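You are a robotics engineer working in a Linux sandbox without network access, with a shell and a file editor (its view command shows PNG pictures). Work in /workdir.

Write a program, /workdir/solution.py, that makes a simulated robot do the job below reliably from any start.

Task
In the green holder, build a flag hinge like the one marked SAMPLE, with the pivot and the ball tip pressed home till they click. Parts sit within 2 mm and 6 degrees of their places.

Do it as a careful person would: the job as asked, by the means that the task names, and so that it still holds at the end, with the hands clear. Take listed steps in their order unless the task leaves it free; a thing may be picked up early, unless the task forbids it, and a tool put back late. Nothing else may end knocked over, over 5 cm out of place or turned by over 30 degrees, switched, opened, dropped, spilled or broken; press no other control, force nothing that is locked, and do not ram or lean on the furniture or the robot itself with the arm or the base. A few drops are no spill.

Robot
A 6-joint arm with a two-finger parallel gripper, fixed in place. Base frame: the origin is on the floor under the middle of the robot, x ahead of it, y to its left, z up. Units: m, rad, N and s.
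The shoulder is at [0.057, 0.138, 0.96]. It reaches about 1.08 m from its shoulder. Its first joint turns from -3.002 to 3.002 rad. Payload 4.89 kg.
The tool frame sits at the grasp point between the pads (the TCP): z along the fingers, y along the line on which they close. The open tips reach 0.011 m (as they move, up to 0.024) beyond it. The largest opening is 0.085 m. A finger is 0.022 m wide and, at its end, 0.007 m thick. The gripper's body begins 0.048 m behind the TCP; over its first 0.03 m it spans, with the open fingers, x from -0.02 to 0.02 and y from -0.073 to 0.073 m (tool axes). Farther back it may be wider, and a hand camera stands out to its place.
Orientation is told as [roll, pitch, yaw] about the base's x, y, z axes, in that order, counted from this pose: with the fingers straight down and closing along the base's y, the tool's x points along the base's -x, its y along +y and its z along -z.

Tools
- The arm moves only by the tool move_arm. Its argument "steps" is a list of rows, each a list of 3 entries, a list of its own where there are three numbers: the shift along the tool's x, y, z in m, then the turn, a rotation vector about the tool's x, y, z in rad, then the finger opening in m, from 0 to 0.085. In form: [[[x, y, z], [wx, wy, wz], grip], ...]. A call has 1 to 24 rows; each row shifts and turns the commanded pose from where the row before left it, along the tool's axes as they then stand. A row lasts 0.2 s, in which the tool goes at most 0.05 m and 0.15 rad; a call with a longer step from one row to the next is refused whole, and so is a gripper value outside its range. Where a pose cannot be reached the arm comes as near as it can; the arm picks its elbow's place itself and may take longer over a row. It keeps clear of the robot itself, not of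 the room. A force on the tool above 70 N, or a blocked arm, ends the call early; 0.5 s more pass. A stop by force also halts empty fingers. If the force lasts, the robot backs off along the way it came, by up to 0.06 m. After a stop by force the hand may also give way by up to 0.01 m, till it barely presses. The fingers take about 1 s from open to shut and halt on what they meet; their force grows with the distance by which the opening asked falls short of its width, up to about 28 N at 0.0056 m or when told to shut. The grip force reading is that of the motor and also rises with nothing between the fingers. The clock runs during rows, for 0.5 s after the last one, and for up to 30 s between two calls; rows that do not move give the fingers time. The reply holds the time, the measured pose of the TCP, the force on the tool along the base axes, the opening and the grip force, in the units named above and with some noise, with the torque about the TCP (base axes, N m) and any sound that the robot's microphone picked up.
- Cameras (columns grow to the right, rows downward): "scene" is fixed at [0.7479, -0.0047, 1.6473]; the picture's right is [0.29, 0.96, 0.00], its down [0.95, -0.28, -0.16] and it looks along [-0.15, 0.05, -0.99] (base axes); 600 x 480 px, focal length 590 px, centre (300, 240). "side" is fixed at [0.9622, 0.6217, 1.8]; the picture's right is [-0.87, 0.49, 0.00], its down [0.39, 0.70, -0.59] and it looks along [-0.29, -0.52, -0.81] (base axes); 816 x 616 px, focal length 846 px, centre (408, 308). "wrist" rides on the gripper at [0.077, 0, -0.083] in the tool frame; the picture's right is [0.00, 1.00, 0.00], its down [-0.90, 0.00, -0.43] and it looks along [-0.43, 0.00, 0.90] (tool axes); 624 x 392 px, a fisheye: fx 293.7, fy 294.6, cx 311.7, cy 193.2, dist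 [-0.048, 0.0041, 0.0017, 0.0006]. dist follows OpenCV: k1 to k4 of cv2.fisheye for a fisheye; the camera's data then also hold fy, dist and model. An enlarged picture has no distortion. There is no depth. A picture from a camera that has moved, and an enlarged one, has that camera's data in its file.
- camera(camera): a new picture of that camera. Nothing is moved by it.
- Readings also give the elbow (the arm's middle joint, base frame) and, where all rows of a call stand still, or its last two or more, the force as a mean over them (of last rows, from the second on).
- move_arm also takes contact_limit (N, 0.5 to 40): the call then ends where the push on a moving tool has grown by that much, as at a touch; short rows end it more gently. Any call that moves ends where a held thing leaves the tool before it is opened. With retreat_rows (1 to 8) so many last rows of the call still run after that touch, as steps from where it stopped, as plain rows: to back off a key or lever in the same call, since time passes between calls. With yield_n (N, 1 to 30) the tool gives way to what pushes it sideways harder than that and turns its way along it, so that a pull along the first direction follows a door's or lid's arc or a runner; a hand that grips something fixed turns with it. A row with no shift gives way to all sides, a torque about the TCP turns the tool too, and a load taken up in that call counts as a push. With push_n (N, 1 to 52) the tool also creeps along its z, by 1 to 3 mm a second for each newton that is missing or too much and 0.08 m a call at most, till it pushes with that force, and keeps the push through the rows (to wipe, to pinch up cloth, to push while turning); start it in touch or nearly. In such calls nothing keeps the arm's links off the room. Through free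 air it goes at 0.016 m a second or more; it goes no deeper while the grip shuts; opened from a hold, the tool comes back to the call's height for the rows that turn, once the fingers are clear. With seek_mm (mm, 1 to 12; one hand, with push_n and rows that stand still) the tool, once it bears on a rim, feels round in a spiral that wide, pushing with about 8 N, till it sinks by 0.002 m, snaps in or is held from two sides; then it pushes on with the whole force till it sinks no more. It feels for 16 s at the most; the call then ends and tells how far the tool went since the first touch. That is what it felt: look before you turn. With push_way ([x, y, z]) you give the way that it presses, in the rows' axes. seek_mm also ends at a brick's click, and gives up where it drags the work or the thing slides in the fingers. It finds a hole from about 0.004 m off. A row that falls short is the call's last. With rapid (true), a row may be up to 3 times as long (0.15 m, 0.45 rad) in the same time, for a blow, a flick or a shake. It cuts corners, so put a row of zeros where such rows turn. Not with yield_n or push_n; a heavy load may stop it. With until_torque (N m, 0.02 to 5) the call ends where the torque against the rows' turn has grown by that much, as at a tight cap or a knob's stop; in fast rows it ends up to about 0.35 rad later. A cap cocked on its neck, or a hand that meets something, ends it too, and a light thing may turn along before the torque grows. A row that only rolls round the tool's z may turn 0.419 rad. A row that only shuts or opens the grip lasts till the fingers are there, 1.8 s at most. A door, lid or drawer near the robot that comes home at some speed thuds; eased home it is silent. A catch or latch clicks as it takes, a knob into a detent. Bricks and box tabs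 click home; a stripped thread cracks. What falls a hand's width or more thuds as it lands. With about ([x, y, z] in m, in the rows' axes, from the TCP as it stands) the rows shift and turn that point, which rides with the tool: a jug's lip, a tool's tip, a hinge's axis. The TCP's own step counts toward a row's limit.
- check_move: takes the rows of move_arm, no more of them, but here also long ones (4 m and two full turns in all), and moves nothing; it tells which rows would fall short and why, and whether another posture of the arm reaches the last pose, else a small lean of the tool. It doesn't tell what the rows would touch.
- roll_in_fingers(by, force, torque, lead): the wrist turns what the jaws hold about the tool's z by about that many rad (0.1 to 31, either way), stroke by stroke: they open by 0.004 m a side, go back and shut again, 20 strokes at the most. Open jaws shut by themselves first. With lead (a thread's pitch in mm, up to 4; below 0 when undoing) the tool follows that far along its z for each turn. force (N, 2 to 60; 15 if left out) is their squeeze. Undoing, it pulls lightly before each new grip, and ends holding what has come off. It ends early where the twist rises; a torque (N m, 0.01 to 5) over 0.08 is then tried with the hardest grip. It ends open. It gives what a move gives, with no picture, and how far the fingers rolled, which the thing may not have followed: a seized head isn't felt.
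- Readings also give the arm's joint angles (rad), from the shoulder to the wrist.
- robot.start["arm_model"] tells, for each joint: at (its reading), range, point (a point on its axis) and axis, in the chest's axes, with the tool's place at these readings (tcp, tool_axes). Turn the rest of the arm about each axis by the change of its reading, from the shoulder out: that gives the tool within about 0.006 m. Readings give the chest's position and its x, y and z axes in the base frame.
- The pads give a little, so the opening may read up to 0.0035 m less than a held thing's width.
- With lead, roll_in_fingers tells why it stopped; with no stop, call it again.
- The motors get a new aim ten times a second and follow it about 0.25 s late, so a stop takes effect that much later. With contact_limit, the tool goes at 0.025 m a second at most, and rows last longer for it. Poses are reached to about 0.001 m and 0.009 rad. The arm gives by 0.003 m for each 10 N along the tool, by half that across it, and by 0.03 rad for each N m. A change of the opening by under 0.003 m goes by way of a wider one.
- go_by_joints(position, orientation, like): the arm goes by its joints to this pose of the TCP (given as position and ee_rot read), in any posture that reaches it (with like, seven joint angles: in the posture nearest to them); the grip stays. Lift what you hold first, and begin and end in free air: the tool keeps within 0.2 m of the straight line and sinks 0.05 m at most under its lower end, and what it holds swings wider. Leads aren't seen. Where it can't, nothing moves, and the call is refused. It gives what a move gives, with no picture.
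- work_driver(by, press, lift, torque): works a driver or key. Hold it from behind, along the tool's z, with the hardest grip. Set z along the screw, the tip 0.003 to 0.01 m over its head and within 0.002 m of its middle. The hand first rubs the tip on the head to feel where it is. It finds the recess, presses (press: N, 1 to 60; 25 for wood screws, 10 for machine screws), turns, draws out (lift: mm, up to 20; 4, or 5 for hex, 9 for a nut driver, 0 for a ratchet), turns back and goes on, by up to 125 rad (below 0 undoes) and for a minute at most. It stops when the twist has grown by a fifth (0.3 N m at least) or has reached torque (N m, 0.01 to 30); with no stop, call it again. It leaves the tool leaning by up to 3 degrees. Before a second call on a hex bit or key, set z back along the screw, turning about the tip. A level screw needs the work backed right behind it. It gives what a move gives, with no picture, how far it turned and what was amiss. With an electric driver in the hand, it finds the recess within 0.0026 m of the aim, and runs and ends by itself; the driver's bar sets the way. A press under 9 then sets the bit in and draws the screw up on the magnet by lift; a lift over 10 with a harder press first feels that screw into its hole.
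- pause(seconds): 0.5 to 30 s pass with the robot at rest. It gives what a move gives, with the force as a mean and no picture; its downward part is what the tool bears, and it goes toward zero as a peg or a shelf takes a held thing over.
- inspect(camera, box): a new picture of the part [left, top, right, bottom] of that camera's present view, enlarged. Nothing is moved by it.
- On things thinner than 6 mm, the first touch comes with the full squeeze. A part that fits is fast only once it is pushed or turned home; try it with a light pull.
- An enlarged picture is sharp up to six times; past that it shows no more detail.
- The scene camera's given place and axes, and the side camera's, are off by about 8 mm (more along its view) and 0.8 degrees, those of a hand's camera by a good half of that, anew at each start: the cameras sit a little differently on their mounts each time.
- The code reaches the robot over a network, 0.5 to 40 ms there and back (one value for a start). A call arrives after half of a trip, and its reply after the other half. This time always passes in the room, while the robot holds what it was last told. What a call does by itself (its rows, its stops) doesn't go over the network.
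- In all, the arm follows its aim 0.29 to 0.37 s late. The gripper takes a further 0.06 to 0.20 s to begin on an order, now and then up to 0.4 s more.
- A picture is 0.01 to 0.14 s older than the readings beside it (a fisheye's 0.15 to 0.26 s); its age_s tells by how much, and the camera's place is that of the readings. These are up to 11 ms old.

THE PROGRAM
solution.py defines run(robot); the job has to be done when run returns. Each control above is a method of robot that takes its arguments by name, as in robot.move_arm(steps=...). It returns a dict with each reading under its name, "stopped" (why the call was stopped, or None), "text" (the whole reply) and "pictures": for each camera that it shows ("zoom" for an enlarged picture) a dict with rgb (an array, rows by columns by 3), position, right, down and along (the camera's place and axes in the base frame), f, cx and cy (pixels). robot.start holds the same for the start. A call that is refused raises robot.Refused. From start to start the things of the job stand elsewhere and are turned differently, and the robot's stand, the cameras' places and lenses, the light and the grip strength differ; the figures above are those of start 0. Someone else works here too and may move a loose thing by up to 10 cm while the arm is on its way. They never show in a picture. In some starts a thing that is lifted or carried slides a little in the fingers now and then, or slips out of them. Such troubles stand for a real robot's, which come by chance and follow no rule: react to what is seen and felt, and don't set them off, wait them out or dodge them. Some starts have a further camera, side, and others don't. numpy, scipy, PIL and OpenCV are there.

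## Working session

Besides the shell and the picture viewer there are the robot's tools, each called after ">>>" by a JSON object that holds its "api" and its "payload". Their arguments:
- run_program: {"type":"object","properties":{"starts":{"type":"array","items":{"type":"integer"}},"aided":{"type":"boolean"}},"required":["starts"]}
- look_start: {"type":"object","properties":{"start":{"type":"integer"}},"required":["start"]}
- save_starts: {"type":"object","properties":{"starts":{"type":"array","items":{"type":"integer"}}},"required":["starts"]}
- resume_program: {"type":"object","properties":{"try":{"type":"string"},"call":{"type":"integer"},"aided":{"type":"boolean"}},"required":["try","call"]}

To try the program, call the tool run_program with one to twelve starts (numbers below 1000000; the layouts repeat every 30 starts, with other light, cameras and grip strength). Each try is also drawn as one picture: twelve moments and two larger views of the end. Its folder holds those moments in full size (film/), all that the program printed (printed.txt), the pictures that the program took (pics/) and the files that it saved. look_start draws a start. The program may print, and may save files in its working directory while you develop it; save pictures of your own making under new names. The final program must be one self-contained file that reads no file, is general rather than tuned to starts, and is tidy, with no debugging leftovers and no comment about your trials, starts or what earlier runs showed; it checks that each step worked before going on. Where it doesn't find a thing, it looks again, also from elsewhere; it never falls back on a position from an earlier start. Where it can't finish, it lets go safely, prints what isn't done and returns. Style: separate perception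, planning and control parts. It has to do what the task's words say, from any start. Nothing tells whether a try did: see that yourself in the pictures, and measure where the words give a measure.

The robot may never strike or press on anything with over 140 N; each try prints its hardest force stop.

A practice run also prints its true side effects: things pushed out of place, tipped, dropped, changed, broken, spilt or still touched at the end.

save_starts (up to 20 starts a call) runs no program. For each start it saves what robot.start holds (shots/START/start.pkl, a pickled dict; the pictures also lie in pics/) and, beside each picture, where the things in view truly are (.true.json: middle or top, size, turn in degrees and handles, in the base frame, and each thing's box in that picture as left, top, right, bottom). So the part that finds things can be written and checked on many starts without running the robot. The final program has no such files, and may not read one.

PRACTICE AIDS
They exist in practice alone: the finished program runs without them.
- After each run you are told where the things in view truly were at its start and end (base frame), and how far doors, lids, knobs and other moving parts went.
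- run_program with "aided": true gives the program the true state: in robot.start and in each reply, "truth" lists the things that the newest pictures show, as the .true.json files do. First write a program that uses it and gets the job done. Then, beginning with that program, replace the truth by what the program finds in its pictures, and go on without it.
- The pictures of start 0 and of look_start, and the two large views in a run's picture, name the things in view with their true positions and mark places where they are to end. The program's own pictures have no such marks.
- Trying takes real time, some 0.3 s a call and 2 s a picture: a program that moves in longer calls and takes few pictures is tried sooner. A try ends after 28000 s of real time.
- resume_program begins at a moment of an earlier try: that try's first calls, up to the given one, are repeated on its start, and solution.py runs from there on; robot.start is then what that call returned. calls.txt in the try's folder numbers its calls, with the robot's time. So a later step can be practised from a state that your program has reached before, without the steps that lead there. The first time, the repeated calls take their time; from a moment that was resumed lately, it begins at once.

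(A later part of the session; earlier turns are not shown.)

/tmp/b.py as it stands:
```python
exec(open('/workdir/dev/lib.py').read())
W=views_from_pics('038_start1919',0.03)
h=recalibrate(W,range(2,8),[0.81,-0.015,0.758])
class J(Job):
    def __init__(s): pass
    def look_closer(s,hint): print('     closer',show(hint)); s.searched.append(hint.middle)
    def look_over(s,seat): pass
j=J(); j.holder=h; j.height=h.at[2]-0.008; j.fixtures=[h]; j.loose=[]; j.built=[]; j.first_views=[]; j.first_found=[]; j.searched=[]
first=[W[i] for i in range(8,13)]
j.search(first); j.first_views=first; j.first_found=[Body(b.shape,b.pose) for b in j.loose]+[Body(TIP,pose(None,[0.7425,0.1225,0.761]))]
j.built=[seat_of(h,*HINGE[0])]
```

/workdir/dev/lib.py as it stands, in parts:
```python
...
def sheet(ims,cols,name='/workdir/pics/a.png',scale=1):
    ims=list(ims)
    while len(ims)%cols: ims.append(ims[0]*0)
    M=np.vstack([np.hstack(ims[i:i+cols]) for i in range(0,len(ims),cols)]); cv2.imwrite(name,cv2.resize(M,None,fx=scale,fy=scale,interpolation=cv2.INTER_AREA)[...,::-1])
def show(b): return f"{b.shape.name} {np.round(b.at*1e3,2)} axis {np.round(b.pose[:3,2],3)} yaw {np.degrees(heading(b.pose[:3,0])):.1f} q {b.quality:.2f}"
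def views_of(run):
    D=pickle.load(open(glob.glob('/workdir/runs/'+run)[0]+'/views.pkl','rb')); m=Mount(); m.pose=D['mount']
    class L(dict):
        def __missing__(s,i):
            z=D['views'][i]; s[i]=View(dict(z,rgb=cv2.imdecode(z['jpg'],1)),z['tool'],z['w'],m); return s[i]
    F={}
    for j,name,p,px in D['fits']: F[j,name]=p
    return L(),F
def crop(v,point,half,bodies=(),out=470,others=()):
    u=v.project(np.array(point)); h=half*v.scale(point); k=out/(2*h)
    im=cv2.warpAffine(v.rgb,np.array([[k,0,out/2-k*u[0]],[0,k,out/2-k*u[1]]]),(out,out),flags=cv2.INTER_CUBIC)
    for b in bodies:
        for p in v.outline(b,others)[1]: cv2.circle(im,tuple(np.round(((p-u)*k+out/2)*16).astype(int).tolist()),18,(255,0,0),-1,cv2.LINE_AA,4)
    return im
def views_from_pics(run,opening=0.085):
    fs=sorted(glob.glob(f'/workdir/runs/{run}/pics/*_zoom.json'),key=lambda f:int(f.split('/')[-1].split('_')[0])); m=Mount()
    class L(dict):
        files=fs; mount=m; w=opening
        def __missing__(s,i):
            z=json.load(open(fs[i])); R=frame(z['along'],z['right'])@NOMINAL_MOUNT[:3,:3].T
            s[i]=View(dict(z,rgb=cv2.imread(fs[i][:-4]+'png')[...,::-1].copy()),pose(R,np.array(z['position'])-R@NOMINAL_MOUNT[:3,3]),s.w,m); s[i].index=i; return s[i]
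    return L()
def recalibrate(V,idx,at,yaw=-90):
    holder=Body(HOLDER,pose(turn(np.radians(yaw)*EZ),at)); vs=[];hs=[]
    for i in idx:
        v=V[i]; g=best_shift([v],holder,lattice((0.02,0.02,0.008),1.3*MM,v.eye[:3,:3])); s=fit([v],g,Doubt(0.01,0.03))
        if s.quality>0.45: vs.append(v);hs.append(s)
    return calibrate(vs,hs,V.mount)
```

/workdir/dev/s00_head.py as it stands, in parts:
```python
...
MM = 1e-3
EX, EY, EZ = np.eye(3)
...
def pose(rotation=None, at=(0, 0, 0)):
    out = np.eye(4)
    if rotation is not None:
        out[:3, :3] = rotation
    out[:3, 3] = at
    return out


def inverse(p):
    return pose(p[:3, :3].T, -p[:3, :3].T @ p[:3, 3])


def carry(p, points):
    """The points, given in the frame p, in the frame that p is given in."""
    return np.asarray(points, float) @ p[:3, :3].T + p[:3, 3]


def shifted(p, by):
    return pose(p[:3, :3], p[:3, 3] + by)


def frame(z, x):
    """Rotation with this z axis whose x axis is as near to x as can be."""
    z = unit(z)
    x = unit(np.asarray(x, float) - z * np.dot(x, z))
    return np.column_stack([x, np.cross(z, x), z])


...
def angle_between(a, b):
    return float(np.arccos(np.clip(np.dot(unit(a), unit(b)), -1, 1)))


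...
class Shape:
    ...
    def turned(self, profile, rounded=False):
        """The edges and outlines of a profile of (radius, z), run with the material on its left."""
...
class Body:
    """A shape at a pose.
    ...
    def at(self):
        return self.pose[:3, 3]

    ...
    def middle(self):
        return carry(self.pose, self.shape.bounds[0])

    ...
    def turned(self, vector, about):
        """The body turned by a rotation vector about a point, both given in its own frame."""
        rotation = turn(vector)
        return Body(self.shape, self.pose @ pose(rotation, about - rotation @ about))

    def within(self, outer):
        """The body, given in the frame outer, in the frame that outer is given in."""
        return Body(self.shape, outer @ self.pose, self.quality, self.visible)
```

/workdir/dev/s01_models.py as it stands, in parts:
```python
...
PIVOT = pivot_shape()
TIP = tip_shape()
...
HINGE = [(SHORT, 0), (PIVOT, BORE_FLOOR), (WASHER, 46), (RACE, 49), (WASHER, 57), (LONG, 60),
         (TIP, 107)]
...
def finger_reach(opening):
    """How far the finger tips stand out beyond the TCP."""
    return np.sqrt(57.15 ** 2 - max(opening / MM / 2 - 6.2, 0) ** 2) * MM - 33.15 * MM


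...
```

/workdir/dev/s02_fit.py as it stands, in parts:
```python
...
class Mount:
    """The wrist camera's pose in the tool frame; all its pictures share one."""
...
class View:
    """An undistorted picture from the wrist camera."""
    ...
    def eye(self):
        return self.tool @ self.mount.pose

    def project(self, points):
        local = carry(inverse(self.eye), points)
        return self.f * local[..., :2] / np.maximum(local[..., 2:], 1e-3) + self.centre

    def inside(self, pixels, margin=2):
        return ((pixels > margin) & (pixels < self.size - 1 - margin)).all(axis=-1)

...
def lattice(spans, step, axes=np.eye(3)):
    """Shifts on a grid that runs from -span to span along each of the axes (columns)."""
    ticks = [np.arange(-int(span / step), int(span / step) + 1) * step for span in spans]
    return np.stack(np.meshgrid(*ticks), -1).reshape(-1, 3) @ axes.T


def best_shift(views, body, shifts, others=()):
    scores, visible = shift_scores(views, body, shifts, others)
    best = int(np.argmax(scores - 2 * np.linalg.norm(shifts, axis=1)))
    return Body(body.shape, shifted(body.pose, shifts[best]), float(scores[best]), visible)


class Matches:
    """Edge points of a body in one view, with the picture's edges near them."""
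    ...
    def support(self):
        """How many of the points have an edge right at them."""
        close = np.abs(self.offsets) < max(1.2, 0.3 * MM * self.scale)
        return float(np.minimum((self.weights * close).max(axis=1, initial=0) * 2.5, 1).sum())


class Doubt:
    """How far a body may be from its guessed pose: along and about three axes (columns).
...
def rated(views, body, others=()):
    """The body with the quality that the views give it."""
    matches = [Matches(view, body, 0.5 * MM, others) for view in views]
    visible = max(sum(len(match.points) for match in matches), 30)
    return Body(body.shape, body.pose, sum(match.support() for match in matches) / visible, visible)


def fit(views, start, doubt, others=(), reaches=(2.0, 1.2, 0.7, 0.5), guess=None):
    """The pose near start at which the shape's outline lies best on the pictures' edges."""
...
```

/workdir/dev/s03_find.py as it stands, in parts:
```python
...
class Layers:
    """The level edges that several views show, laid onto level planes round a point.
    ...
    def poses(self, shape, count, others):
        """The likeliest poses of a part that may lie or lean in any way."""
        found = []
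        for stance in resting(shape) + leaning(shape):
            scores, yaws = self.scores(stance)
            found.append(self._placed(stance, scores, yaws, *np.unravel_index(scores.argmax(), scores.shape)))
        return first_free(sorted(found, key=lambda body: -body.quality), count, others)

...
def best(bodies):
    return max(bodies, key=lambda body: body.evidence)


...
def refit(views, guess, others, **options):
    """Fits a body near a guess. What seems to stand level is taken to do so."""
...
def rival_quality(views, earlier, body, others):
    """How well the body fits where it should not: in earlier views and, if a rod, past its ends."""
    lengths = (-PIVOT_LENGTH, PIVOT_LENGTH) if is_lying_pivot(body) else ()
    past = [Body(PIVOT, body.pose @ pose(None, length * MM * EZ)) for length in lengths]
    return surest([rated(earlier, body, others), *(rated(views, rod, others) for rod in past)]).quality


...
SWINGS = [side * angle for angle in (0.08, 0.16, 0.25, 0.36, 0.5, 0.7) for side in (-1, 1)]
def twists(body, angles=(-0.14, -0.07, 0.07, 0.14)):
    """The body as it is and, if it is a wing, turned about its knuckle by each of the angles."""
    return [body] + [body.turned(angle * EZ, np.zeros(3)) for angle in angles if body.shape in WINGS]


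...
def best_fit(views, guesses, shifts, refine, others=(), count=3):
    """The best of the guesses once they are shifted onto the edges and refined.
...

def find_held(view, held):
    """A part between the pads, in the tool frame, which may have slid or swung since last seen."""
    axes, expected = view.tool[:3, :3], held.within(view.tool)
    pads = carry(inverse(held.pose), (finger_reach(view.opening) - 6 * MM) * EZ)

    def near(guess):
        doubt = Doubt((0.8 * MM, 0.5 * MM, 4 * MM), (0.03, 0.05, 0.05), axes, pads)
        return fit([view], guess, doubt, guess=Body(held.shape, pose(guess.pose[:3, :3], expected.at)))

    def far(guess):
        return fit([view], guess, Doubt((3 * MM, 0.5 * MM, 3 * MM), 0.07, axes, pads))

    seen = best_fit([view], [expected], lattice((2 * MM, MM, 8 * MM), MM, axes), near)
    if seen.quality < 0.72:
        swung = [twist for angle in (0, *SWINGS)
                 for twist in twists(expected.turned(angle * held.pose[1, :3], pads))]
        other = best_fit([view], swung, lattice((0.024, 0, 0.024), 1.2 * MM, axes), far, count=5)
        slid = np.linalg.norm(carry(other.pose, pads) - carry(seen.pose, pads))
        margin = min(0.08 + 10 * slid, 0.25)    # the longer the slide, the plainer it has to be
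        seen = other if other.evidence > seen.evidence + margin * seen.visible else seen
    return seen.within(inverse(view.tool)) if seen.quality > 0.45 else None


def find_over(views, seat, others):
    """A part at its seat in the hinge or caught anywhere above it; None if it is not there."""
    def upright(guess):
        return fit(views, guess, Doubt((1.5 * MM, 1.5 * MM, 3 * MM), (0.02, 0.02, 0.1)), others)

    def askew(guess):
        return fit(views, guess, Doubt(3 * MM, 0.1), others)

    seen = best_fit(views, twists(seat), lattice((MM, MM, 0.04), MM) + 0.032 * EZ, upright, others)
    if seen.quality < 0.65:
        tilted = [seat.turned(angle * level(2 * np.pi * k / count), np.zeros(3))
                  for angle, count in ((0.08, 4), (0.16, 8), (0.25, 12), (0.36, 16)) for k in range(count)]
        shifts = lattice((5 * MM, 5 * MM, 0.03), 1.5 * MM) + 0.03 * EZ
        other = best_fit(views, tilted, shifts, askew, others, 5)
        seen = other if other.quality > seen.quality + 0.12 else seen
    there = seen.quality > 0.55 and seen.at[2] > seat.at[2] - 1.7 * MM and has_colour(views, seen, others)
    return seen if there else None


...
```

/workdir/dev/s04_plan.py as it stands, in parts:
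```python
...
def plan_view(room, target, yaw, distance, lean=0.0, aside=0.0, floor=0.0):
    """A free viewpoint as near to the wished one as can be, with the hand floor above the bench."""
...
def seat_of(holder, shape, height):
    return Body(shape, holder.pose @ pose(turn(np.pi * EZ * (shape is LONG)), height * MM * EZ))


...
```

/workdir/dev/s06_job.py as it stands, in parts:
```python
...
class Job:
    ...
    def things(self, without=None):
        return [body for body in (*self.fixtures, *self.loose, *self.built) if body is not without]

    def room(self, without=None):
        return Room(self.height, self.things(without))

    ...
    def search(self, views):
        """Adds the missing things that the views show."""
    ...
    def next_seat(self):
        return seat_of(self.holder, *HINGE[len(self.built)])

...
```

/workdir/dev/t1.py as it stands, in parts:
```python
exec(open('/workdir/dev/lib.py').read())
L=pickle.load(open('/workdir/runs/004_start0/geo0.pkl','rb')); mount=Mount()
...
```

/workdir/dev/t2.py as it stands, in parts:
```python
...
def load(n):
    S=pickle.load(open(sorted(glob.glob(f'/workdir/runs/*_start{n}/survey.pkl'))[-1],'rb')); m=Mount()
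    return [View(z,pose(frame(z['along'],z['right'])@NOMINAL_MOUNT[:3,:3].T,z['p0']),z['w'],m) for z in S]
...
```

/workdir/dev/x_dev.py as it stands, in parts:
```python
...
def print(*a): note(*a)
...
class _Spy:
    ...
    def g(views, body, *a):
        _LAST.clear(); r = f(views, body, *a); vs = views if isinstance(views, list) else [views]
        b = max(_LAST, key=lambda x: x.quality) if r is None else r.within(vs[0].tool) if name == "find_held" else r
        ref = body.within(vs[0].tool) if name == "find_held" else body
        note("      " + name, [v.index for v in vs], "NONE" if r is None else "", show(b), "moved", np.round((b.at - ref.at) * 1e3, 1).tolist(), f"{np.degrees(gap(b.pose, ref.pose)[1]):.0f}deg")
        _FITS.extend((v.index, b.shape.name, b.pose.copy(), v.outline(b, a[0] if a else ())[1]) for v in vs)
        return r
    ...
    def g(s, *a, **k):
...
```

View /workdir/pics/a.png

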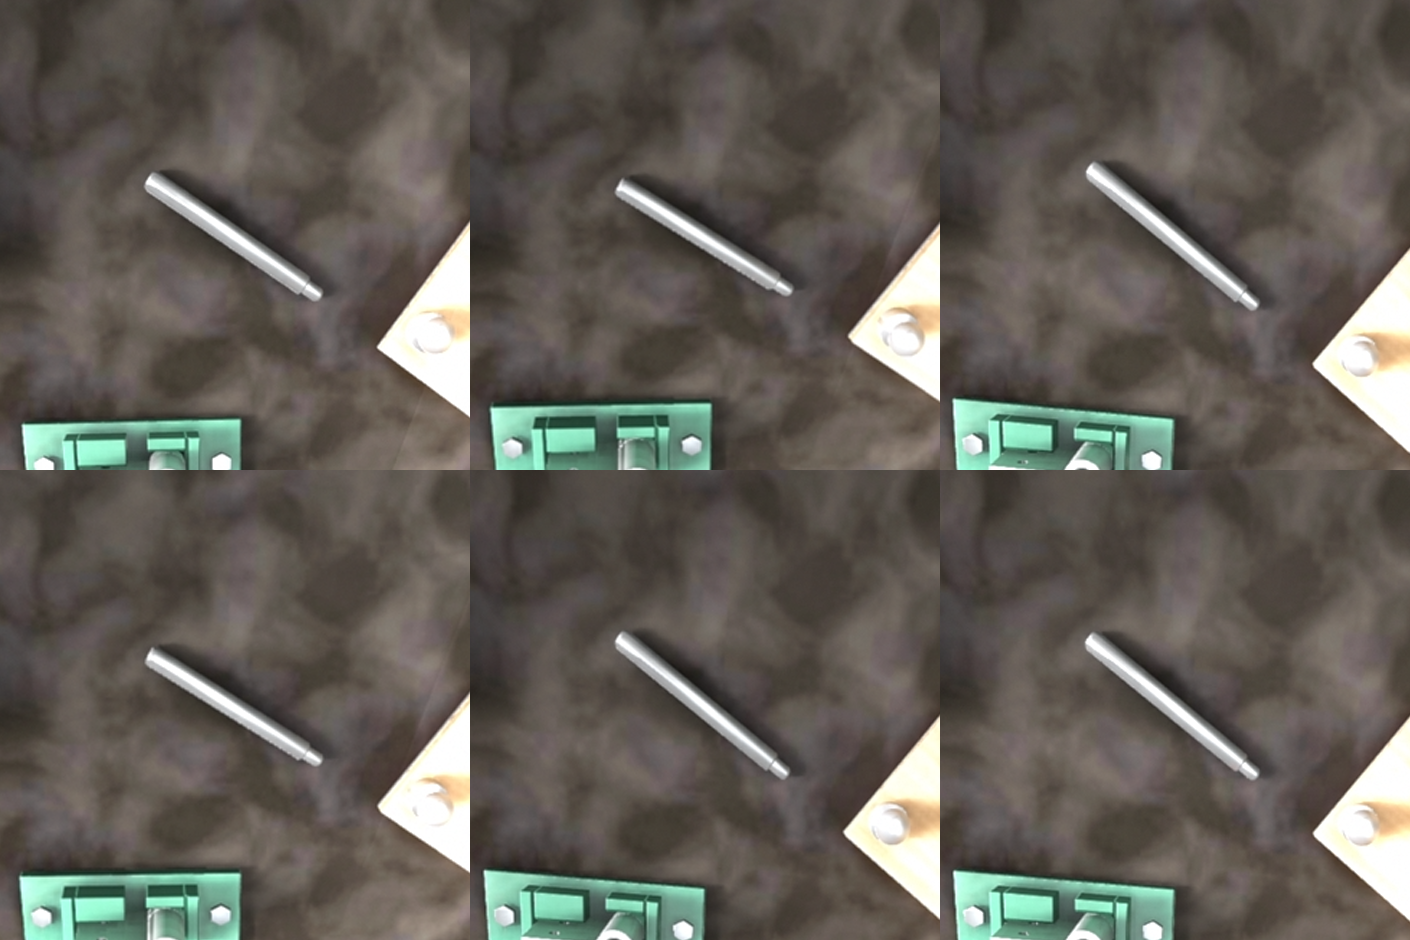

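```bash
cd /workdir; cat > /tmp/a.py <<'E'
exec(open('/tmp/b.py').read())
j.loose=[]; vs=[W[i] for i in range(62,67)]; j.search(vs)
others=j.things()
hint=Body(PIVOT,pose(frame([0.531,0.848,0],EZ),[0.66837,-0.02252,0.75608]))
def rep(views,g):
    seen=[v for v in views if v.inside(v.project(g.middle),-20)]
    b=refit(seen,g,others,reaches=(4,3,2,1.5)); b2=refit(seen,g,others)
    print(' guess',show(g),'\n    ->',show(b),'rival',round(rival_quality(seen,j.first_views,b,others),2),'\n    near',show(b2)); return b
b0=rep(vs,hint)
ims=[]
for i in range(67,74): print(i,W[i].eye[:3,3],W[i].project(hint.middle))
for k in (69,):
    views=[W[i] for i in range(k,k+3)]; centre,half=np.array([*hint.middle[:2],j.height]),hint.radius+0.035
    gs=Layers(views,centre,half,j.first_views).poses(PIVOT,12,others)
    bs=[rep(views,g) for g in gs[:3]]
    ims+=[crop(v,hint.middle,0.06,[bs[0]]) for v in views]
sheet(ims,3)
E
python /tmp/a.py
```

```text
     closer pivot [668.37 -22.52 756.08] axis [0.531 0.848 0.   ] yaw 147.9 q 0.61
     closer pivot [732.23 245.98 761.08] axis [0. 0. 1.] yaw 0.0 q 0.27
 guess pivot [668.37 -22.52 756.08] axis [0.531 0.848 0.   ] yaw 0.0 q 0.00 
    -> pivot [669.22 -21.4  758.37] axis [ 0.54   0.841 -0.015] yaw 145.6 q 0.25 rival 0.29 
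    near pivot [668.83 -21.04 756.76] axis [0.538 0.843 0.013] yaw -36.6 q 0.59
67 [ 0.717 -0.072  0.956] [511.177  85.941]
68 [ 0.717 -0.072  0.956] [788.789 -79.9  ]
69 [ 0.794 -0.164  0.893] [666.614 426.579]
70 [ 0.718 -0.117  0.985] [743.451  73.074]
71 [0.713 0.044 0.983] [ 165.734 -271.906]
72 [0.714 0.063 1.026] [ 164.525 -101.066]
73 [ 0.717 -0.097  1.025] [584.514  54.512]
 guess pivot [774.99 -37.72 827.76] axis [-0.162  0.761 -0.628] yaw -168.0 q 0.31 
    -> pivot [774.74 -36.55 827.99] axis [-0.121  0.793 -0.597] yaw -170.1 q 0.13 rival 0.07 
    near pivot [774.62 -36.76 827.98] axis [-0.132  0.766 -0.63 ] yaw -169.5 q 0.11
 guess pivot [692.53 -31.43 755.29] axis [ 0.837 -0.082  0.54 ] yaw 84.4 q 0.26 
    -> pivot [685.89 -34.15 763.  ] axis [ 0.916 -0.038  0.4  ] yaw 87.1 q 0.07 rival 0.05 
    near pivot [689.42 -32.8  757.81] axis [ 0.884 -0.055  0.465] yaw 86.0 q 0.10
 guess pivot [764.45  33.75 819.76] axis [-0.761  0.162 -0.628] yaw -102.0 q 0.25 
    -> pivot [764.45  33.75 819.76] axis [-0.761  0.162 -0.628] yaw -102.0 q 0.00 rival 0.0 
    near pivot [764.45  33.75 819.76] axis [-0.761  0.162 -0.628] yaw -102.0 q 0.00
```

View /workdir/pics/a.png

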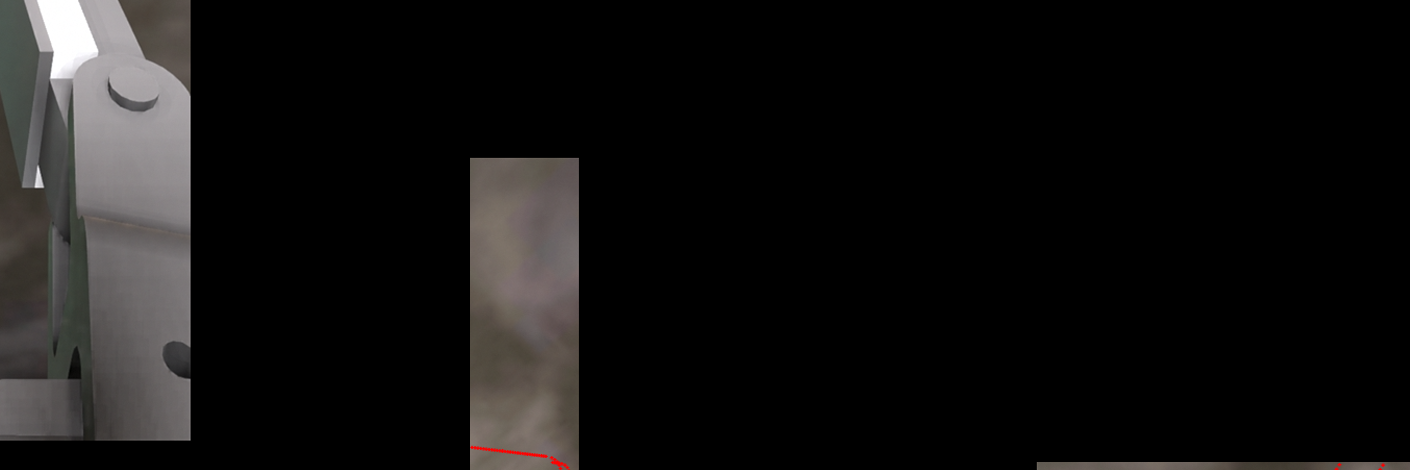

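```bash
cd /workdir; cat > /tmp/a.py <<'E'
exec(open('/workdir/dev/lib.py').read())
W=views_from_pics('038_start1919',0.03)
p=np.array([0.695,0.023,0.755]); near=[]
for i in range(67,406):
    z=json.load(open(W.files[i])); d=p-z['position']; u=z['f']*np.array([d@z['right'],d@z['down']])/(d@z['along'])+[z['cx'],z['cy']]
    if z['position'][2]<1.08 and np.abs(u-300).max()<130: near.append(i)
print(near)
ims=[]
for i in [67,68,69,*range(79,93),*range(98,106),*range(111,122)]:
    im=cv2.resize(cv2.imread(W.files[i][:-4]+'png')[...,::-1],(230,230),interpolation=cv2.INTER_AREA); cv2.putText(im,str(i),(4,24),0,.8,(0,255,0),2); ims.append(im)
sheet(ims,6)
E
python /tmp/a.py
```

```text
[]
```

View /workdir/pics/a.png

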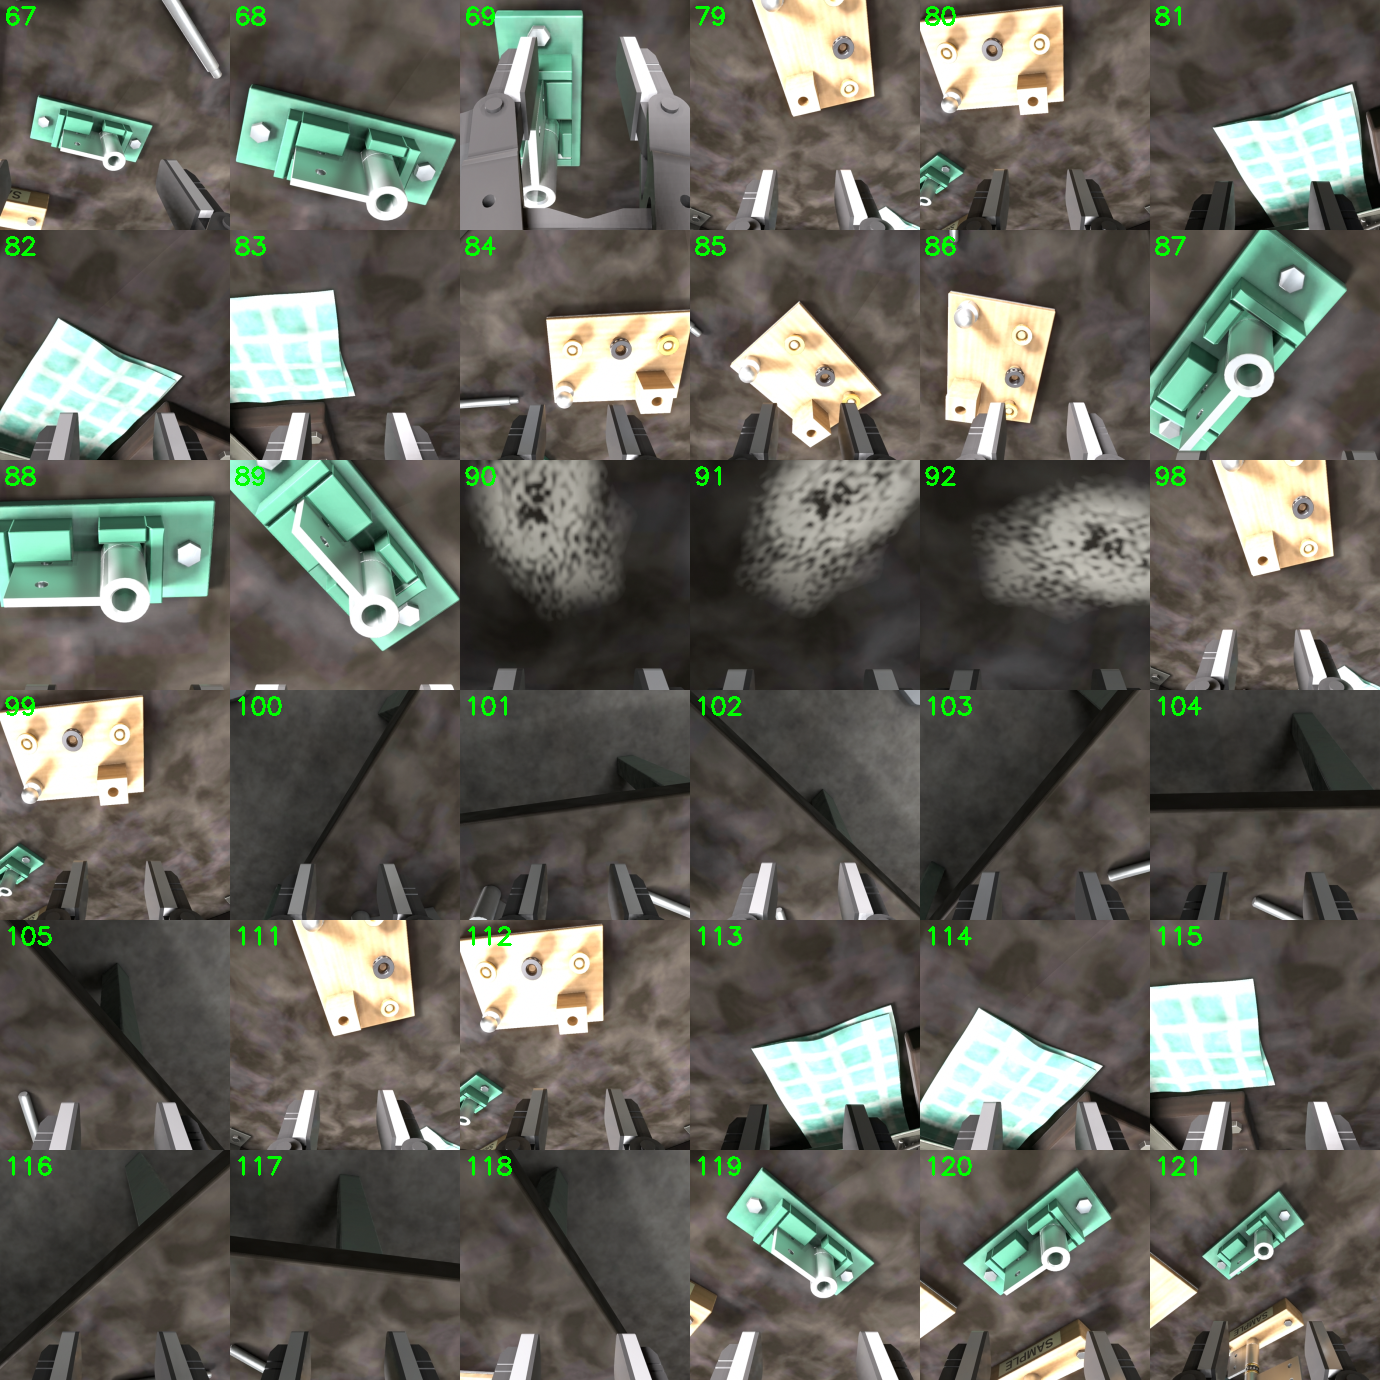

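```bash
cd /workdir; cat > /tmp/b.py <<'E'
exec(open('/workdir/dev/lib.py').read())
V,F=views_of('039_start1919'); W=views_from_pics('039_start1919')
offs=np.array([V[i].tool[:3,3]-W[i].tool[:3,3] for i in (2,3,4,5,6,7,8,12)]); off=offs.mean(0)
W=views_from_pics('038_start1919',0.085)
def get(i,w=0.085):
    if i not in W: W.w=w; W[i].tool[:3,3]+=off
    return W[i]
for i in range(2,8): get(i)
h=recalibrate(W,range(2,8),[0.81,-0.015,0.758])
class J(Job):
    def __init__(s): pass
    def look_closer(s,hint): print('     closer',show(hint)); s.searched.append(hint.middle)
    def look_over(s,seat): pass
j=J(); j.holder=h; j.height=h.at[2]-0.008; j.fixtures=[h]; j.loose=[]; j.built=[]; j.first_views=[]; j.first_found=[]; j.searched=[]
E
cat > /tmp/a.py <<'E'
exec(open('/tmp/b.py').read())
print(off*1e3,offs.std(0)*1e3,show(h))
vs=[]
for k in (8,19,30):
    vs+=[get(i) for i in range(k,k+5)]; j.search(vs)
for b in j.things(): print(show(b))
j.first_views=vs[:5]; j.first_found=[Body(b.shape,b.pose) for b in j.loose]+[Body(TIP,pose(None,[0.7414,0.1223,0.760]))]
j.built=[seat_of(h,*HINGE[0])]; seat=j.next_seat()
for a in (60,72): 
    r=find_over([get(a,.03),get(a+1,.03)],seat,j.fixtures+j.built); print('over',a,r and show(r),r and r.visible)
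j.loose=[]; vs=[]
for k in (74,93):
    vs+=[get(i,.04) for i in range(k,k+5)]; print('survey',k); j.search(vs)
for b in j.loose: print(show(b))
E
python /tmp/a.py
```

```text
[-0.998 -0.406 -1.077] [0.092 0.199 0.19 ] holder [810.33 -14.93 758.  ] axis [-0.002 -0.     1.   ] yaw -89.9 q 0.76
holder [810.33 -14.93 758.  ] axis [-0.002 -0.     1.   ] yaw -89.9 q 0.76
sample [ 932.4  -138.19  747.73] axis [ 0.02 -0.01  1.  ] yaw -89.2 q 0.62
parts board [749.35 186.55 750.7 ] axis [-0.002 -0.     1.   ] yaw -124.6 q 0.78
peg board [ 794.56 -239.47  750.96] axis [-0.002 -0.     1.   ] yaw -89.9 q 0.82
long wing [ 649.11 -174.25  751.47] axis [0.04  0.041 0.998] yaw 39.8 q 0.70
short wing [ 841.02 -146.93  751.46] axis [-0.001  0.006  1.   ] yaw -43.9 q 0.70
pivot [789.15 199.43 760.67] axis [0.023 0.006 1.   ] yaw -124.6 q 0.60
ball race [731.18 199.32 770.14] axis [-0.001 -0.     1.   ] yaw -124.6 q 0.88
washer [757.52 236.98 771.1 ] axis [-0.    -0.001  1.   ] yaw -120.2 q 0.90
washer [705.14 161.27 770.73] axis [-0. -0.  1.] yaw -121.4 q 0.89
ball tip [830.71 -13.36 769.29] axis [-0.973 -0.014 -0.229] yaw -88.9 q 0.59
over 60 None None
over 72 None None
survey 74
     closer pivot [667.37 -24.89 755.  ] axis [0.531 0.848 0.   ] yaw 147.9 q 0.61
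     closer pivot [1000.26  412.38  755.  ] axis [-0.934 -0.358  0.   ] yaw -69.0 q 0.39
     closer ball tip [819.32 -24.97 760.86] axis [ 0.258  0.962 -0.089] yaw 165.0 q 0.22
     closer ball tip [823.23  -6.4  750.  ] axis [0. 0. 1.] yaw 0.0 q 0.21
survey 93
     closer pivot [667.37 -24.89 755.  ] axis [0.531 0.848 0.   ] yaw 147.9 q 0.63
     closer pivot [569.23 518.1  755.  ] axis [ 0. -1.  0.] yaw 0.0 q 0.32
parts board [749.27 186.07 750.9 ] axis [-0.003 -0.     1.   ] yaw -124.6 q 0.79
peg board [ 794.78 -239.64  750.41] axis [-0.001 -0.001  1.   ] yaw -89.9 q 0.82
long wing [ 649.2  -174.24  751.79] axis [0.04  0.038 0.998] yaw 39.8 q 0.72
ball race [731.19 198.94 770.03] axis [-0.001 -0.     1.   ] yaw -124.6 q 0.86
washer [757.54 236.59 770.73] axis [-0.    -0.001  1.   ] yaw -122.2 q 0.91
washer [705.14 160.84 770.71] axis [-0. -0.  1.] yaw -122.2 q 0.89
ball tip [741.53 122.56 761.25] axis [ 0.002 -0.002  1.   ] yaw -124.9 q 0.55
```

```bash
cd /workdir; cat > /tmp/a.py <<'E'
exec(open('/tmp/b.py').read())
j.search([get(i) for i in range(8,13)])
j.built=[seat_of(h,*HINGE[0])]
for ks in ((62,),(74,93)):
  j.loose=[]; vs=[]
  for k in ks:
    vs+=[get(i,.04) for i in range(k,k+5)]; print('survey',k); j.search(vs)
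    for b in j.loose:
        if b.shape in (PIVOT,TIP): print(show(b))
for i in (81,84,100,103,113,116):
    v=get(i); c=v.eye[:3,3]; d=v.eye[:3,:3]@np.append((v.size/2-v.centre)/v.f,1); print(i,c+d*(0.755-c[2])/d[2])
for side in (-0.9,0,0.9):
    try: print(plan_view(j.room(),np.array([0.695,0.023,0.755]),0.03+side,0.22,-0.1,floor=0.125)[:3,3])
    except NoWay as e: print(e)
E
python /tmp/a.py
```

```text
survey 62
     closer pivot [724.98  62.86 755.  ] axis [-0.567 -0.824  0.   ] yaw -34.5 q 0.57
     closer pivot [791.23  28.1  755.  ] axis [ 0. -1.  0.] yaw 0.0 q 0.49
ball tip [741.74 122.61 761.15] axis [ 0.001 -0.002  1.   ] yaw -124.6 q 0.54
survey 74
     closer pivot [726.98  66.86 755.  ] axis [-0.567 -0.824  0.   ] yaw -34.5 q 0.58
     closer pivot [ 823.72 -135.27  755.  ] axis [-1.    -0.022  0.   ] yaw -88.8 q 0.47
     closer ball tip [834.32  17.6  760.86] axis [-0.996 -0.    -0.089] yaw -90.0 q 0.37
     closer ball tip [741.23 121.6  760.  ] axis [0. 0. 1.] yaw 0.0 q 0.35
survey 93
     closer pivot [791.23  28.1  755.  ] axis [ 0. -1.  0.] yaw 0.0 q 0.55
     closer pivot [791.23  10.1  755.  ] axis [ 0. -1.  0.] yaw 0.0 q 0.53
ball tip [741.52 122.56 761.25] axis [ 0.002 -0.002  1.   ] yaw -125.3 q 0.55
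81 [0.876 0.515 0.755]
84 [0.708 0.161 0.755]
100 [ 0.569 -0.074  0.755]
103 [ 0.567 -0.005  0.755]
113 [0.876 0.517 0.755]
116 [0.569 0.08  0.755]
[0.674 0.047 0.913]
[0.663 0.022 0.913]
[ 0.676 -0.002  0.913]
```

```bash
cd /workdir; mkdir -p dev/bak39; cp dev/s0*.py dev/bak39/; cat > /tmp/c.py <<'E'
exec(open('/workdir/dev/lib.py').read())
import os
out=[]
for d in sorted(glob.glob('/workdir/runs/0[23]*_start*')):
    if not os.path.exists(d+'/views.pkl') or not os.path.exists(d+'/log.txt'): continue
    L=open(d+'/log.txt').read()
    idx=[int(m.group(1)) for m in re.finditer(r'find_held \[(\d+)\]  pivot',L)]
    if not idx: continue
    try: D=pickle.load(open(d+'/views.pkl','rb'))
    except Exception as e: continue
    F={(j,n):p for j,n,p,px in D['fits']}
    for i in idx: out.append((d.split('/')[-1],i,len(idx),D['views'][i],D['mount'],F[i,'pivot']))
pickle.dump(out,open('/tmp/held.pkl','wb')); print(len(out))
E
python /tmp/c.py; cat > /tmp/h.py <<'E'
exec(open('/workdir/dev/lib.py').read())
def cases():
    for run,i,n,z,mp,p in pickle.load(open('/tmp/held.pkl','rb')):
        m=Mount(); m.pose=mp
        yield run,i,n,View(dict(z,rgb=cv2.imdecode(z['jpg'],1)),z['tool'],z['w'],m),Body(PIVOT,p)
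def parts(v,b):
    m=Matches(v,b,0.5*MM); close=np.abs(m.offsets)<max(1.2,0.3*MM*m.scale); s=np.minimum((m.weights*close).max(axis=1,initial=0)*2.5,1); z=m.points[:,2]/MM
    return [(round(float(s[k].mean()),2) if k.any() else None,int(k.sum())) for k in (z<1.3,(z>1.3)&(z<10),z>90,z>-1)]
E
cat > /tmp/a.py <<'E'
exec(open('/tmp/h.py').read())
R=[(parts(v,b),run,i,n) for run,i,n,v,b in cases()]
R.sort(key=lambda r:r[0][0][0] or 0)
for r in R[:18]: print(r)
print([r[0][0][0] for r in R[18:]])
E
python /tmp/a.py
```

```text
83
([(0.0, 13), (0.75, 12), (0.67, 49), (0.67, 144)], '020_start19', 22, 1)
([(0.07, 13), (1.0, 12), (0.39, 58), (0.65, 167)], '039_start1919', 54, 8)
([(0.14, 13), (1.0, 12), (0.58, 58), (0.71, 165)], '031_start144', 22, 2)
([(0.15, 13), (1.0, 12), (0.39, 58), (0.66, 168)], '039_start1919', 53, 8)
([(0.21, 13), (1.0, 12), (0.33, 58), (0.65, 167)], '039_start1919', 51, 8)
([(0.21, 13), (1.0, 12), (0.37, 58), (0.66, 167)], '039_start1919', 52, 8)
([(0.22, 13), (1.0, 12), (0.36, 58), (0.64, 167)], '039_start1919', 50, 8)
([(0.23, 13), (1.0, 12), (0.38, 58), (0.63, 168)], '039_start1919', 49, 8)
([(0.23, 13), (1.0, 12), (0.39, 58), (0.66, 168)], '039_start1919', 55, 8)
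([(0.44, 13), (0.97, 12), (0.5, 54), (0.72, 157)], '032_start425', 28, 1)
([(0.5, 8), (1.0, 6), (0.72, 74), (0.67, 142)], '022_start48', 35, 2)
([(0.53, 13), (0.79, 12), (0.78, 49), (0.81, 144)], '030_start133', 22, 1)
([(0.54, 13), (0.33, 12), (0.6, 57), (0.68, 144)], '020_start24', 22, 1)
([(0.6, 14), (0.63, 12), (0.76, 49), (0.82, 144)], '033_start193', 22, 1)
([(0.62, 13), (1.0, 12), (0.67, 55), (0.7, 148)], '020_start27', 22, 1)
([(0.62, 8), (0.0, 6), (0.67, 74), (0.62, 144)], '022_start48', 36, 2)
([(0.62, 13), (0.83, 12), (0.66, 54), (0.67, 148)], '027_start127', 32, 1)
([(0.62, 13), (1.0, 12), (0.69, 59), (0.77, 168)], '030_start136', 22, 1)
[0.62, 0.64, 0.66, 0.69, 0.69, 0.69, 0.69, 0.69, 0.69, 0.69, 0.69, 0.69, 0.71, 0.73, 0.76, 0.77, 0.77, 0.77, 0.77, 0.77, 0.77, 0.77, 0.77, 0.77, 0.77, 0.77, 0.77, 0.83, 0.83, 0.83, 0.83, 0.84, 0.85, 0.85, 0.85, 0.85, 0.85, 0.85, 0.85, 0.85, 0.9, 0.92, 0.92, 0.92, 0.92, 0.92, 0.92, 0.92, 0.92, 0.92, 0.92, 0.92, 0.92, 0.92, 0.92, 0.92, 0.92, 0.92, 0.92, 0.92, 0.97, 0.99, 1.0, 1.0, 1.0]
```

```bash
cd /workdir/dev; python - <<'E'
def sub(f,a,b):
    s=open(f).read(); assert s.count(a)==1,(f,a); open(f,'w').write(s.replace(a,b))
sub('s02_fit.py','''        """How many of the points have an edge right at them."""
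        close = np.abs(self.offsets) < max(1.2, 0.3 * MM * self.scale)
        return float(np.minimum((self.weights * close).max(axis=1, initial=0) * 2.5, 1).sum())
''','''        """For each point, how surely it has an edge right at it (0 to 1)."""
        close = np.abs(self.offsets) < max(1.2, 0.3 * MM * self.scale)
        return np.minimum((self.weights * close).max(axis=1, initial=0) * 2.5, 1)
''')
sub('s02_fit.py','''    return Body(body.shape, body.pose, sum(match.support() for match in matches) / visible, visible)
''','''    shown = sum(float(match.support().sum()) for match in matches)
    return Body(body.shape, body.pose, shown / visible, visible)
''')
sub('s03_find.py','''def find_held(view, held):
''','''def is_vague(view, body):
    """Whether the body is the pivot, and the view bears out its sides but not its lower end."""
    if body.shape is not PIVOT:
        return False
    match = Matches(view, body, 0.5 * MM)
    end = match.support()[match.points[:, 2] < 1.3 * MM]
    return end.sum() < 0.38 * len(end)


def find_held(view, held):
''')
sub('s03_find.py','''        doubt = Doubt((0.8 * MM, 0.5 * MM, 4 * MM), (0.03, 0.05, 0.05), axes, pads)
''','''        swing = 0.01 if held.shape is PIVOT else 0.05     # glare on a rod's sides passes for a swing
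        doubt = Doubt((0.8 * MM, 0.5 * MM, 4 * MM), (0.03, swing, 0.05), axes, pads)
''')
sub('s03_find.py','''    seen = best_fit([view], [expected], lattice((2 * MM, MM, 8 * MM), MM, axes), near)
    if seen.quality < 0.72:
        swung = [twist for angle in (0, *SWINGS)
                 for twist in twists(expected.turned(angle * held.pose[1, :3], pads))]
        other = best_fit([view], swung, lattice((0.024, 0, 0.024), 1.2 * MM, axes), far, count=5)
''','''    def swung(angles):
        return [twist for angle in angles for twist in twists(expected.turned(angle * held.pose[1, :3], pads))]

    seen = best_fit([view], [expected], lattice((2 * MM, MM, 8 * MM), MM, axes), near)
    if is_vague(view, seen):
        other = best_fit([view], swung(np.arange(-10, 11) * 0.02), lattice((0, MM, 8 * MM), MM, axes), near)
        seen = seen if is_vague(view, other) else best([seen, other])
    if seen.quality < 0.72:
        other = best_fit([view], swung((0, *SWINGS)), lattice((0.024, 0, 0.024), 1.2 * MM, axes), far, count=5)
''')
E
cat > /tmp/a.py <<'E'
exec(open('/tmp/h.py').read())
new=find_held
G={}; 
for f in sorted(glob.glob('/workdir/dev/bak39/s0*.py')): exec(open(f).read(),G)
src=open('/workdir/dev/bak39/s03_find.py').read(); exec(src[src.index('def find_held'):src.index('def find_over')]); old=find_held
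rng=np.random.default_rng(1); E={'old':[],'new':[]}
for run,i,n,v,b in cases():
    held=b.within(inverse(v.tool))
    if (run,i) in (('020_start19',22),('031_start144',22)) or (run=='039_start1919' and i<56):
        nominal=Body(PIVOT,pose(frame(-EZ,held.pose[:3,0]),[0,0,finger_reach(0.01)+0.066]))
        for name,h in (('nominal',nominal),('last',held)):
            if name=='last' and i in (49,22): continue
            if name=='nominal' and i>50: continue
            r=new(v,h); print(run,i,name,'foot',np.round(r.at*1e3,1),'q %.2f'%r.quality,'vague',is_vague(v,r.within(v.tool)),'was',np.round(held.at*1e3,1))
        continue
    pads=carry(inverse(held.pose),(finger_reach(v.opening)-6*MM)*EZ)
    for amp in (0.015,0.1):
        h=held.turned(rng.choice([-1,1])*amp*rng.uniform(.5,1.5)*held.pose[1,:3],pads); h=Body(PIVOT,shifted(h.pose,[rng.normal()*4e-4,0,rng.normal()*1.5e-3]))
        for k,f in (('old',old),('new',new)):
            r=f(v,h); E[k].append(np.hypot(*(r.within(v.tool).at-b.at)[:2])*1e3 if r else 99)
for k in E:
    e=np.array(E[k]).reshape(-1,2); print(k,'median',np.median(e,0),'>1mm',(e>1).sum(0),'>2mm',(e>2).sum(0),len(e))
E
time python /tmp/a.py
```

```text
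020_start19 22 nominal foot [20.1  0.6 92.2] q 0.73 vague True was [26.2 -0.3 87.7]
031_start144 22 nominal foot [-12.6  -0.5  94.1] q 0.69 vague True was [-12.7  -0.5  95.2]
039_start1919 49 nominal foot [ 0.2  0.1 90.9] q 0.50 vague True was [-7.9 -0.4 89.2]
039_start1919 50 nominal foot [ 0.6  0.2 91. ] q 0.59 vague False was [-9.2 -0.2 89.4]
039_start1919 50 last foot [-9.4 -0.2 89.8] q 0.64 vague True was [-9.2 -0.2 89.4]
039_start1919 51 last foot [-9.6 -0.2 90. ] q 0.65 vague True was [-9.5 -0.2 89.8]
039_start1919 52 last foot [-9.7 -0.2 90.2] q 0.65 vague True was [-9.6 -0.2 90. ]
039_start1919 53 last foot [-9.5 -0.2 90.3] q 0.66 vague True was [-9.5 -0.2 90.3]
039_start1919 54 last foot [-10.   -0.2  90. ] q 0.64 vague True was [-10.   -0.2  90. ]
039_start1919 55 last foot [-9.3 -0.3 90.1] q 0.66 vague True was [-9.4 -0.2 90.1]
old median [0.087 0.611] >1mm [ 0 28] >2mm [ 0 23] 74
new median [0.091 1.126] >1mm [ 1 38] >2mm [ 0 26] 74
real	1m24.115s
user	1m24.166s
sys	0m0.380s
```

```bash
cd /workdir/dev; cat > /tmp/a.py <<'E'
exec(open('/tmp/h.py').read())
rng=np.random.default_rng(1); DATA=[]
for run,i,n,v,b in cases():
    held=b.within(inverse(v.tool)); axes=v.tool[:3,:3]
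    if (run,i)==('020_start19',22): continue
    bad=run=='039_start1919' and i<56
    pads=carry(inverse(held.pose),(finger_reach(v.opening)-6*MM)*EZ)
    if bad: h=held; truth=np.array([0.5,0,91])*MM
    else:
        h=held.turned(rng.choice([-1,1])*0.1*rng.uniform(.5,1.5)*held.pose[1,:3],pads); h=Body(PIVOT,shifted(h.pose,[rng.normal()*4e-4,0,rng.normal()*1.5e-3])); truth=held.at
    expected=h.within(v.tool); pads=carry(inverse(h.pose),(finger_reach(v.opening)-6*MM)*EZ)
    def near(guess): return fit([v],guess,Doubt((0.8*MM,0.5*MM,4*MM),(0.03,0.01,0.05),axes,pads),guess=Body(PIVOT,pose(guess.pose[:3,:3],carry(expected.pose,pads)-guess.pose[:3,:3]@pads)))
    rows=[]
    for a in np.arange(-10,11)*0.02:
        g=near(best_shift([v],expected.turned(a*h.pose[1,:3],pads),lattice((0,MM,6*MM),MM,axes))); P=parts(v,g); t=g.within(inverse(v.tool))
        rows.append([*[p[0] or 0 for p in P],angle_between(g.pose[:3,2],expected.pose[:3,2]),np.linalg.norm(carry(g.pose,pads)-carry(expected.pose,pads))/MM,np.hypot(*(axes@(t.at-truth))[:2])/MM])
    DATA.append((run,i,np.array(rows)))
pickle.dump(DATA,open('/tmp/sw.pkl','wb'))
E
python /tmp/a.py; cat > /tmp/d.py <<'E'
import pickle,numpy as np,itertools
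D=pickle.load(open('/tmp/sw.pkl','rb')); print('oracle',sum(r[:,6].min()>1 for _,_,r in D),len(D))
R=[]
for w in itertools.product((0,.3,.6),(0,.5,1,2),(0,1,2),(0,-1),(0,-.02,-.05)):
    e=np.array([r[np.argmax(r[:,:6]@[1,*w]),6] for _,_,r in D]); R.append(((e>1).sum()+(e>2).sum(),int((e>1).sum()),int((e>2).sum()),w))
R.sort(key=lambda r:r[0])
for r in R[:8]+[r for r in R if r[3] in((0,1,0,0,0),(0,0,1,0,0),(0,0,2,0,0),(.3,1,0,0,0))]: print(r[1:])
w=R[0][3]
for run,i,r in D:
    k=np.argmax(r[:,:6]@[1,*w])
    if r[k,6]>1: print(run,i,r[k].round(2),r[r[:,6].argmin()].round(2))
E
python /tmp/d.py
```

```text
oracle 0 82
(1, 1, (0.3, 0.5, 2, 0, -0.05))
(1, 1, (0.3, 1, 2, 0, -0.05))
(1, 1, (0.3, 2, 2, 0, -0.05))
(1, 1, (0.6, 2, 0, 0, -0.05))
(1, 1, (0.6, 2, 0, -1, -0.05))
(1, 1, (0.6, 2, 1, 0, -0.02))
(2, 1, (0, 0.5, 2, 0, -0.05))
(2, 1, (0.6, 1, 0, 0, -0.05))
(6, 6, (0.3, 1, 0, 0, 0))
(8, 6, (0, 0, 2, 0, 0))
(13, 13, (0, 1, 0, 0, 0))
(16, 14, (0, 0, 1, 0, 0))
039_start1919 49 [ 0.23  1.    0.36  0.63  0.02  0.58 10.11] [0.08 0.9  0.5  0.49 0.12 3.55 0.26]
```

```bash
cat > /tmp/d.py <<'E'
import pickle,numpy as np,itertools
D=pickle.load(open('/tmp/sw.pkl','rb'))
for q in (2,3,4,6):
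  o=[]
  for s in (-.02,-.05,-.08,-.12):
    e=np.array([r[np.argmax(r[:,:6]@[1,0,0,q,0,s]),6] for _,_,r in D]); o.append((int((e>1).sum()),int((e>2).sum())))
  print(q,o)
E
python /tmp/d.py; cd /workdir; grep -h "find_held.* pivot" runs/0[23]*/log.txt | grep -E " ([3-9]|[1-9][0-9])deg|moved.*[^0-9]([3-9]|[1-9][0-9])\.[0-9][],]" | sed -E 's/.* q /q /' | tr '\n' ';'
```

```text
2 [(7, 5), (5, 3), (4, 2), (5, 3)]
3 [(6, 4), (5, 3), (4, 2), (5, 3)]
4 [(5, 3), (4, 3), (4, 2), (5, 3)]
6 [(3, 2), (2, 2), (5, 4), (6, 4)]
q 0.46 moved [14.7, 14.8, 23.8] 0deg;q 0.70 moved [-2.2, -2.7, 13.3] 10deg;q 0.80 moved [0.8, 0.1, -5.0] 3deg;q 0.71 moved [8.8, -8.6, -4.9] 4deg;q 0.73 moved [0.1, -0.5, -4.1] 2deg;q 0.63 moved [4.1, 6.3, 1.3] 5deg;
```

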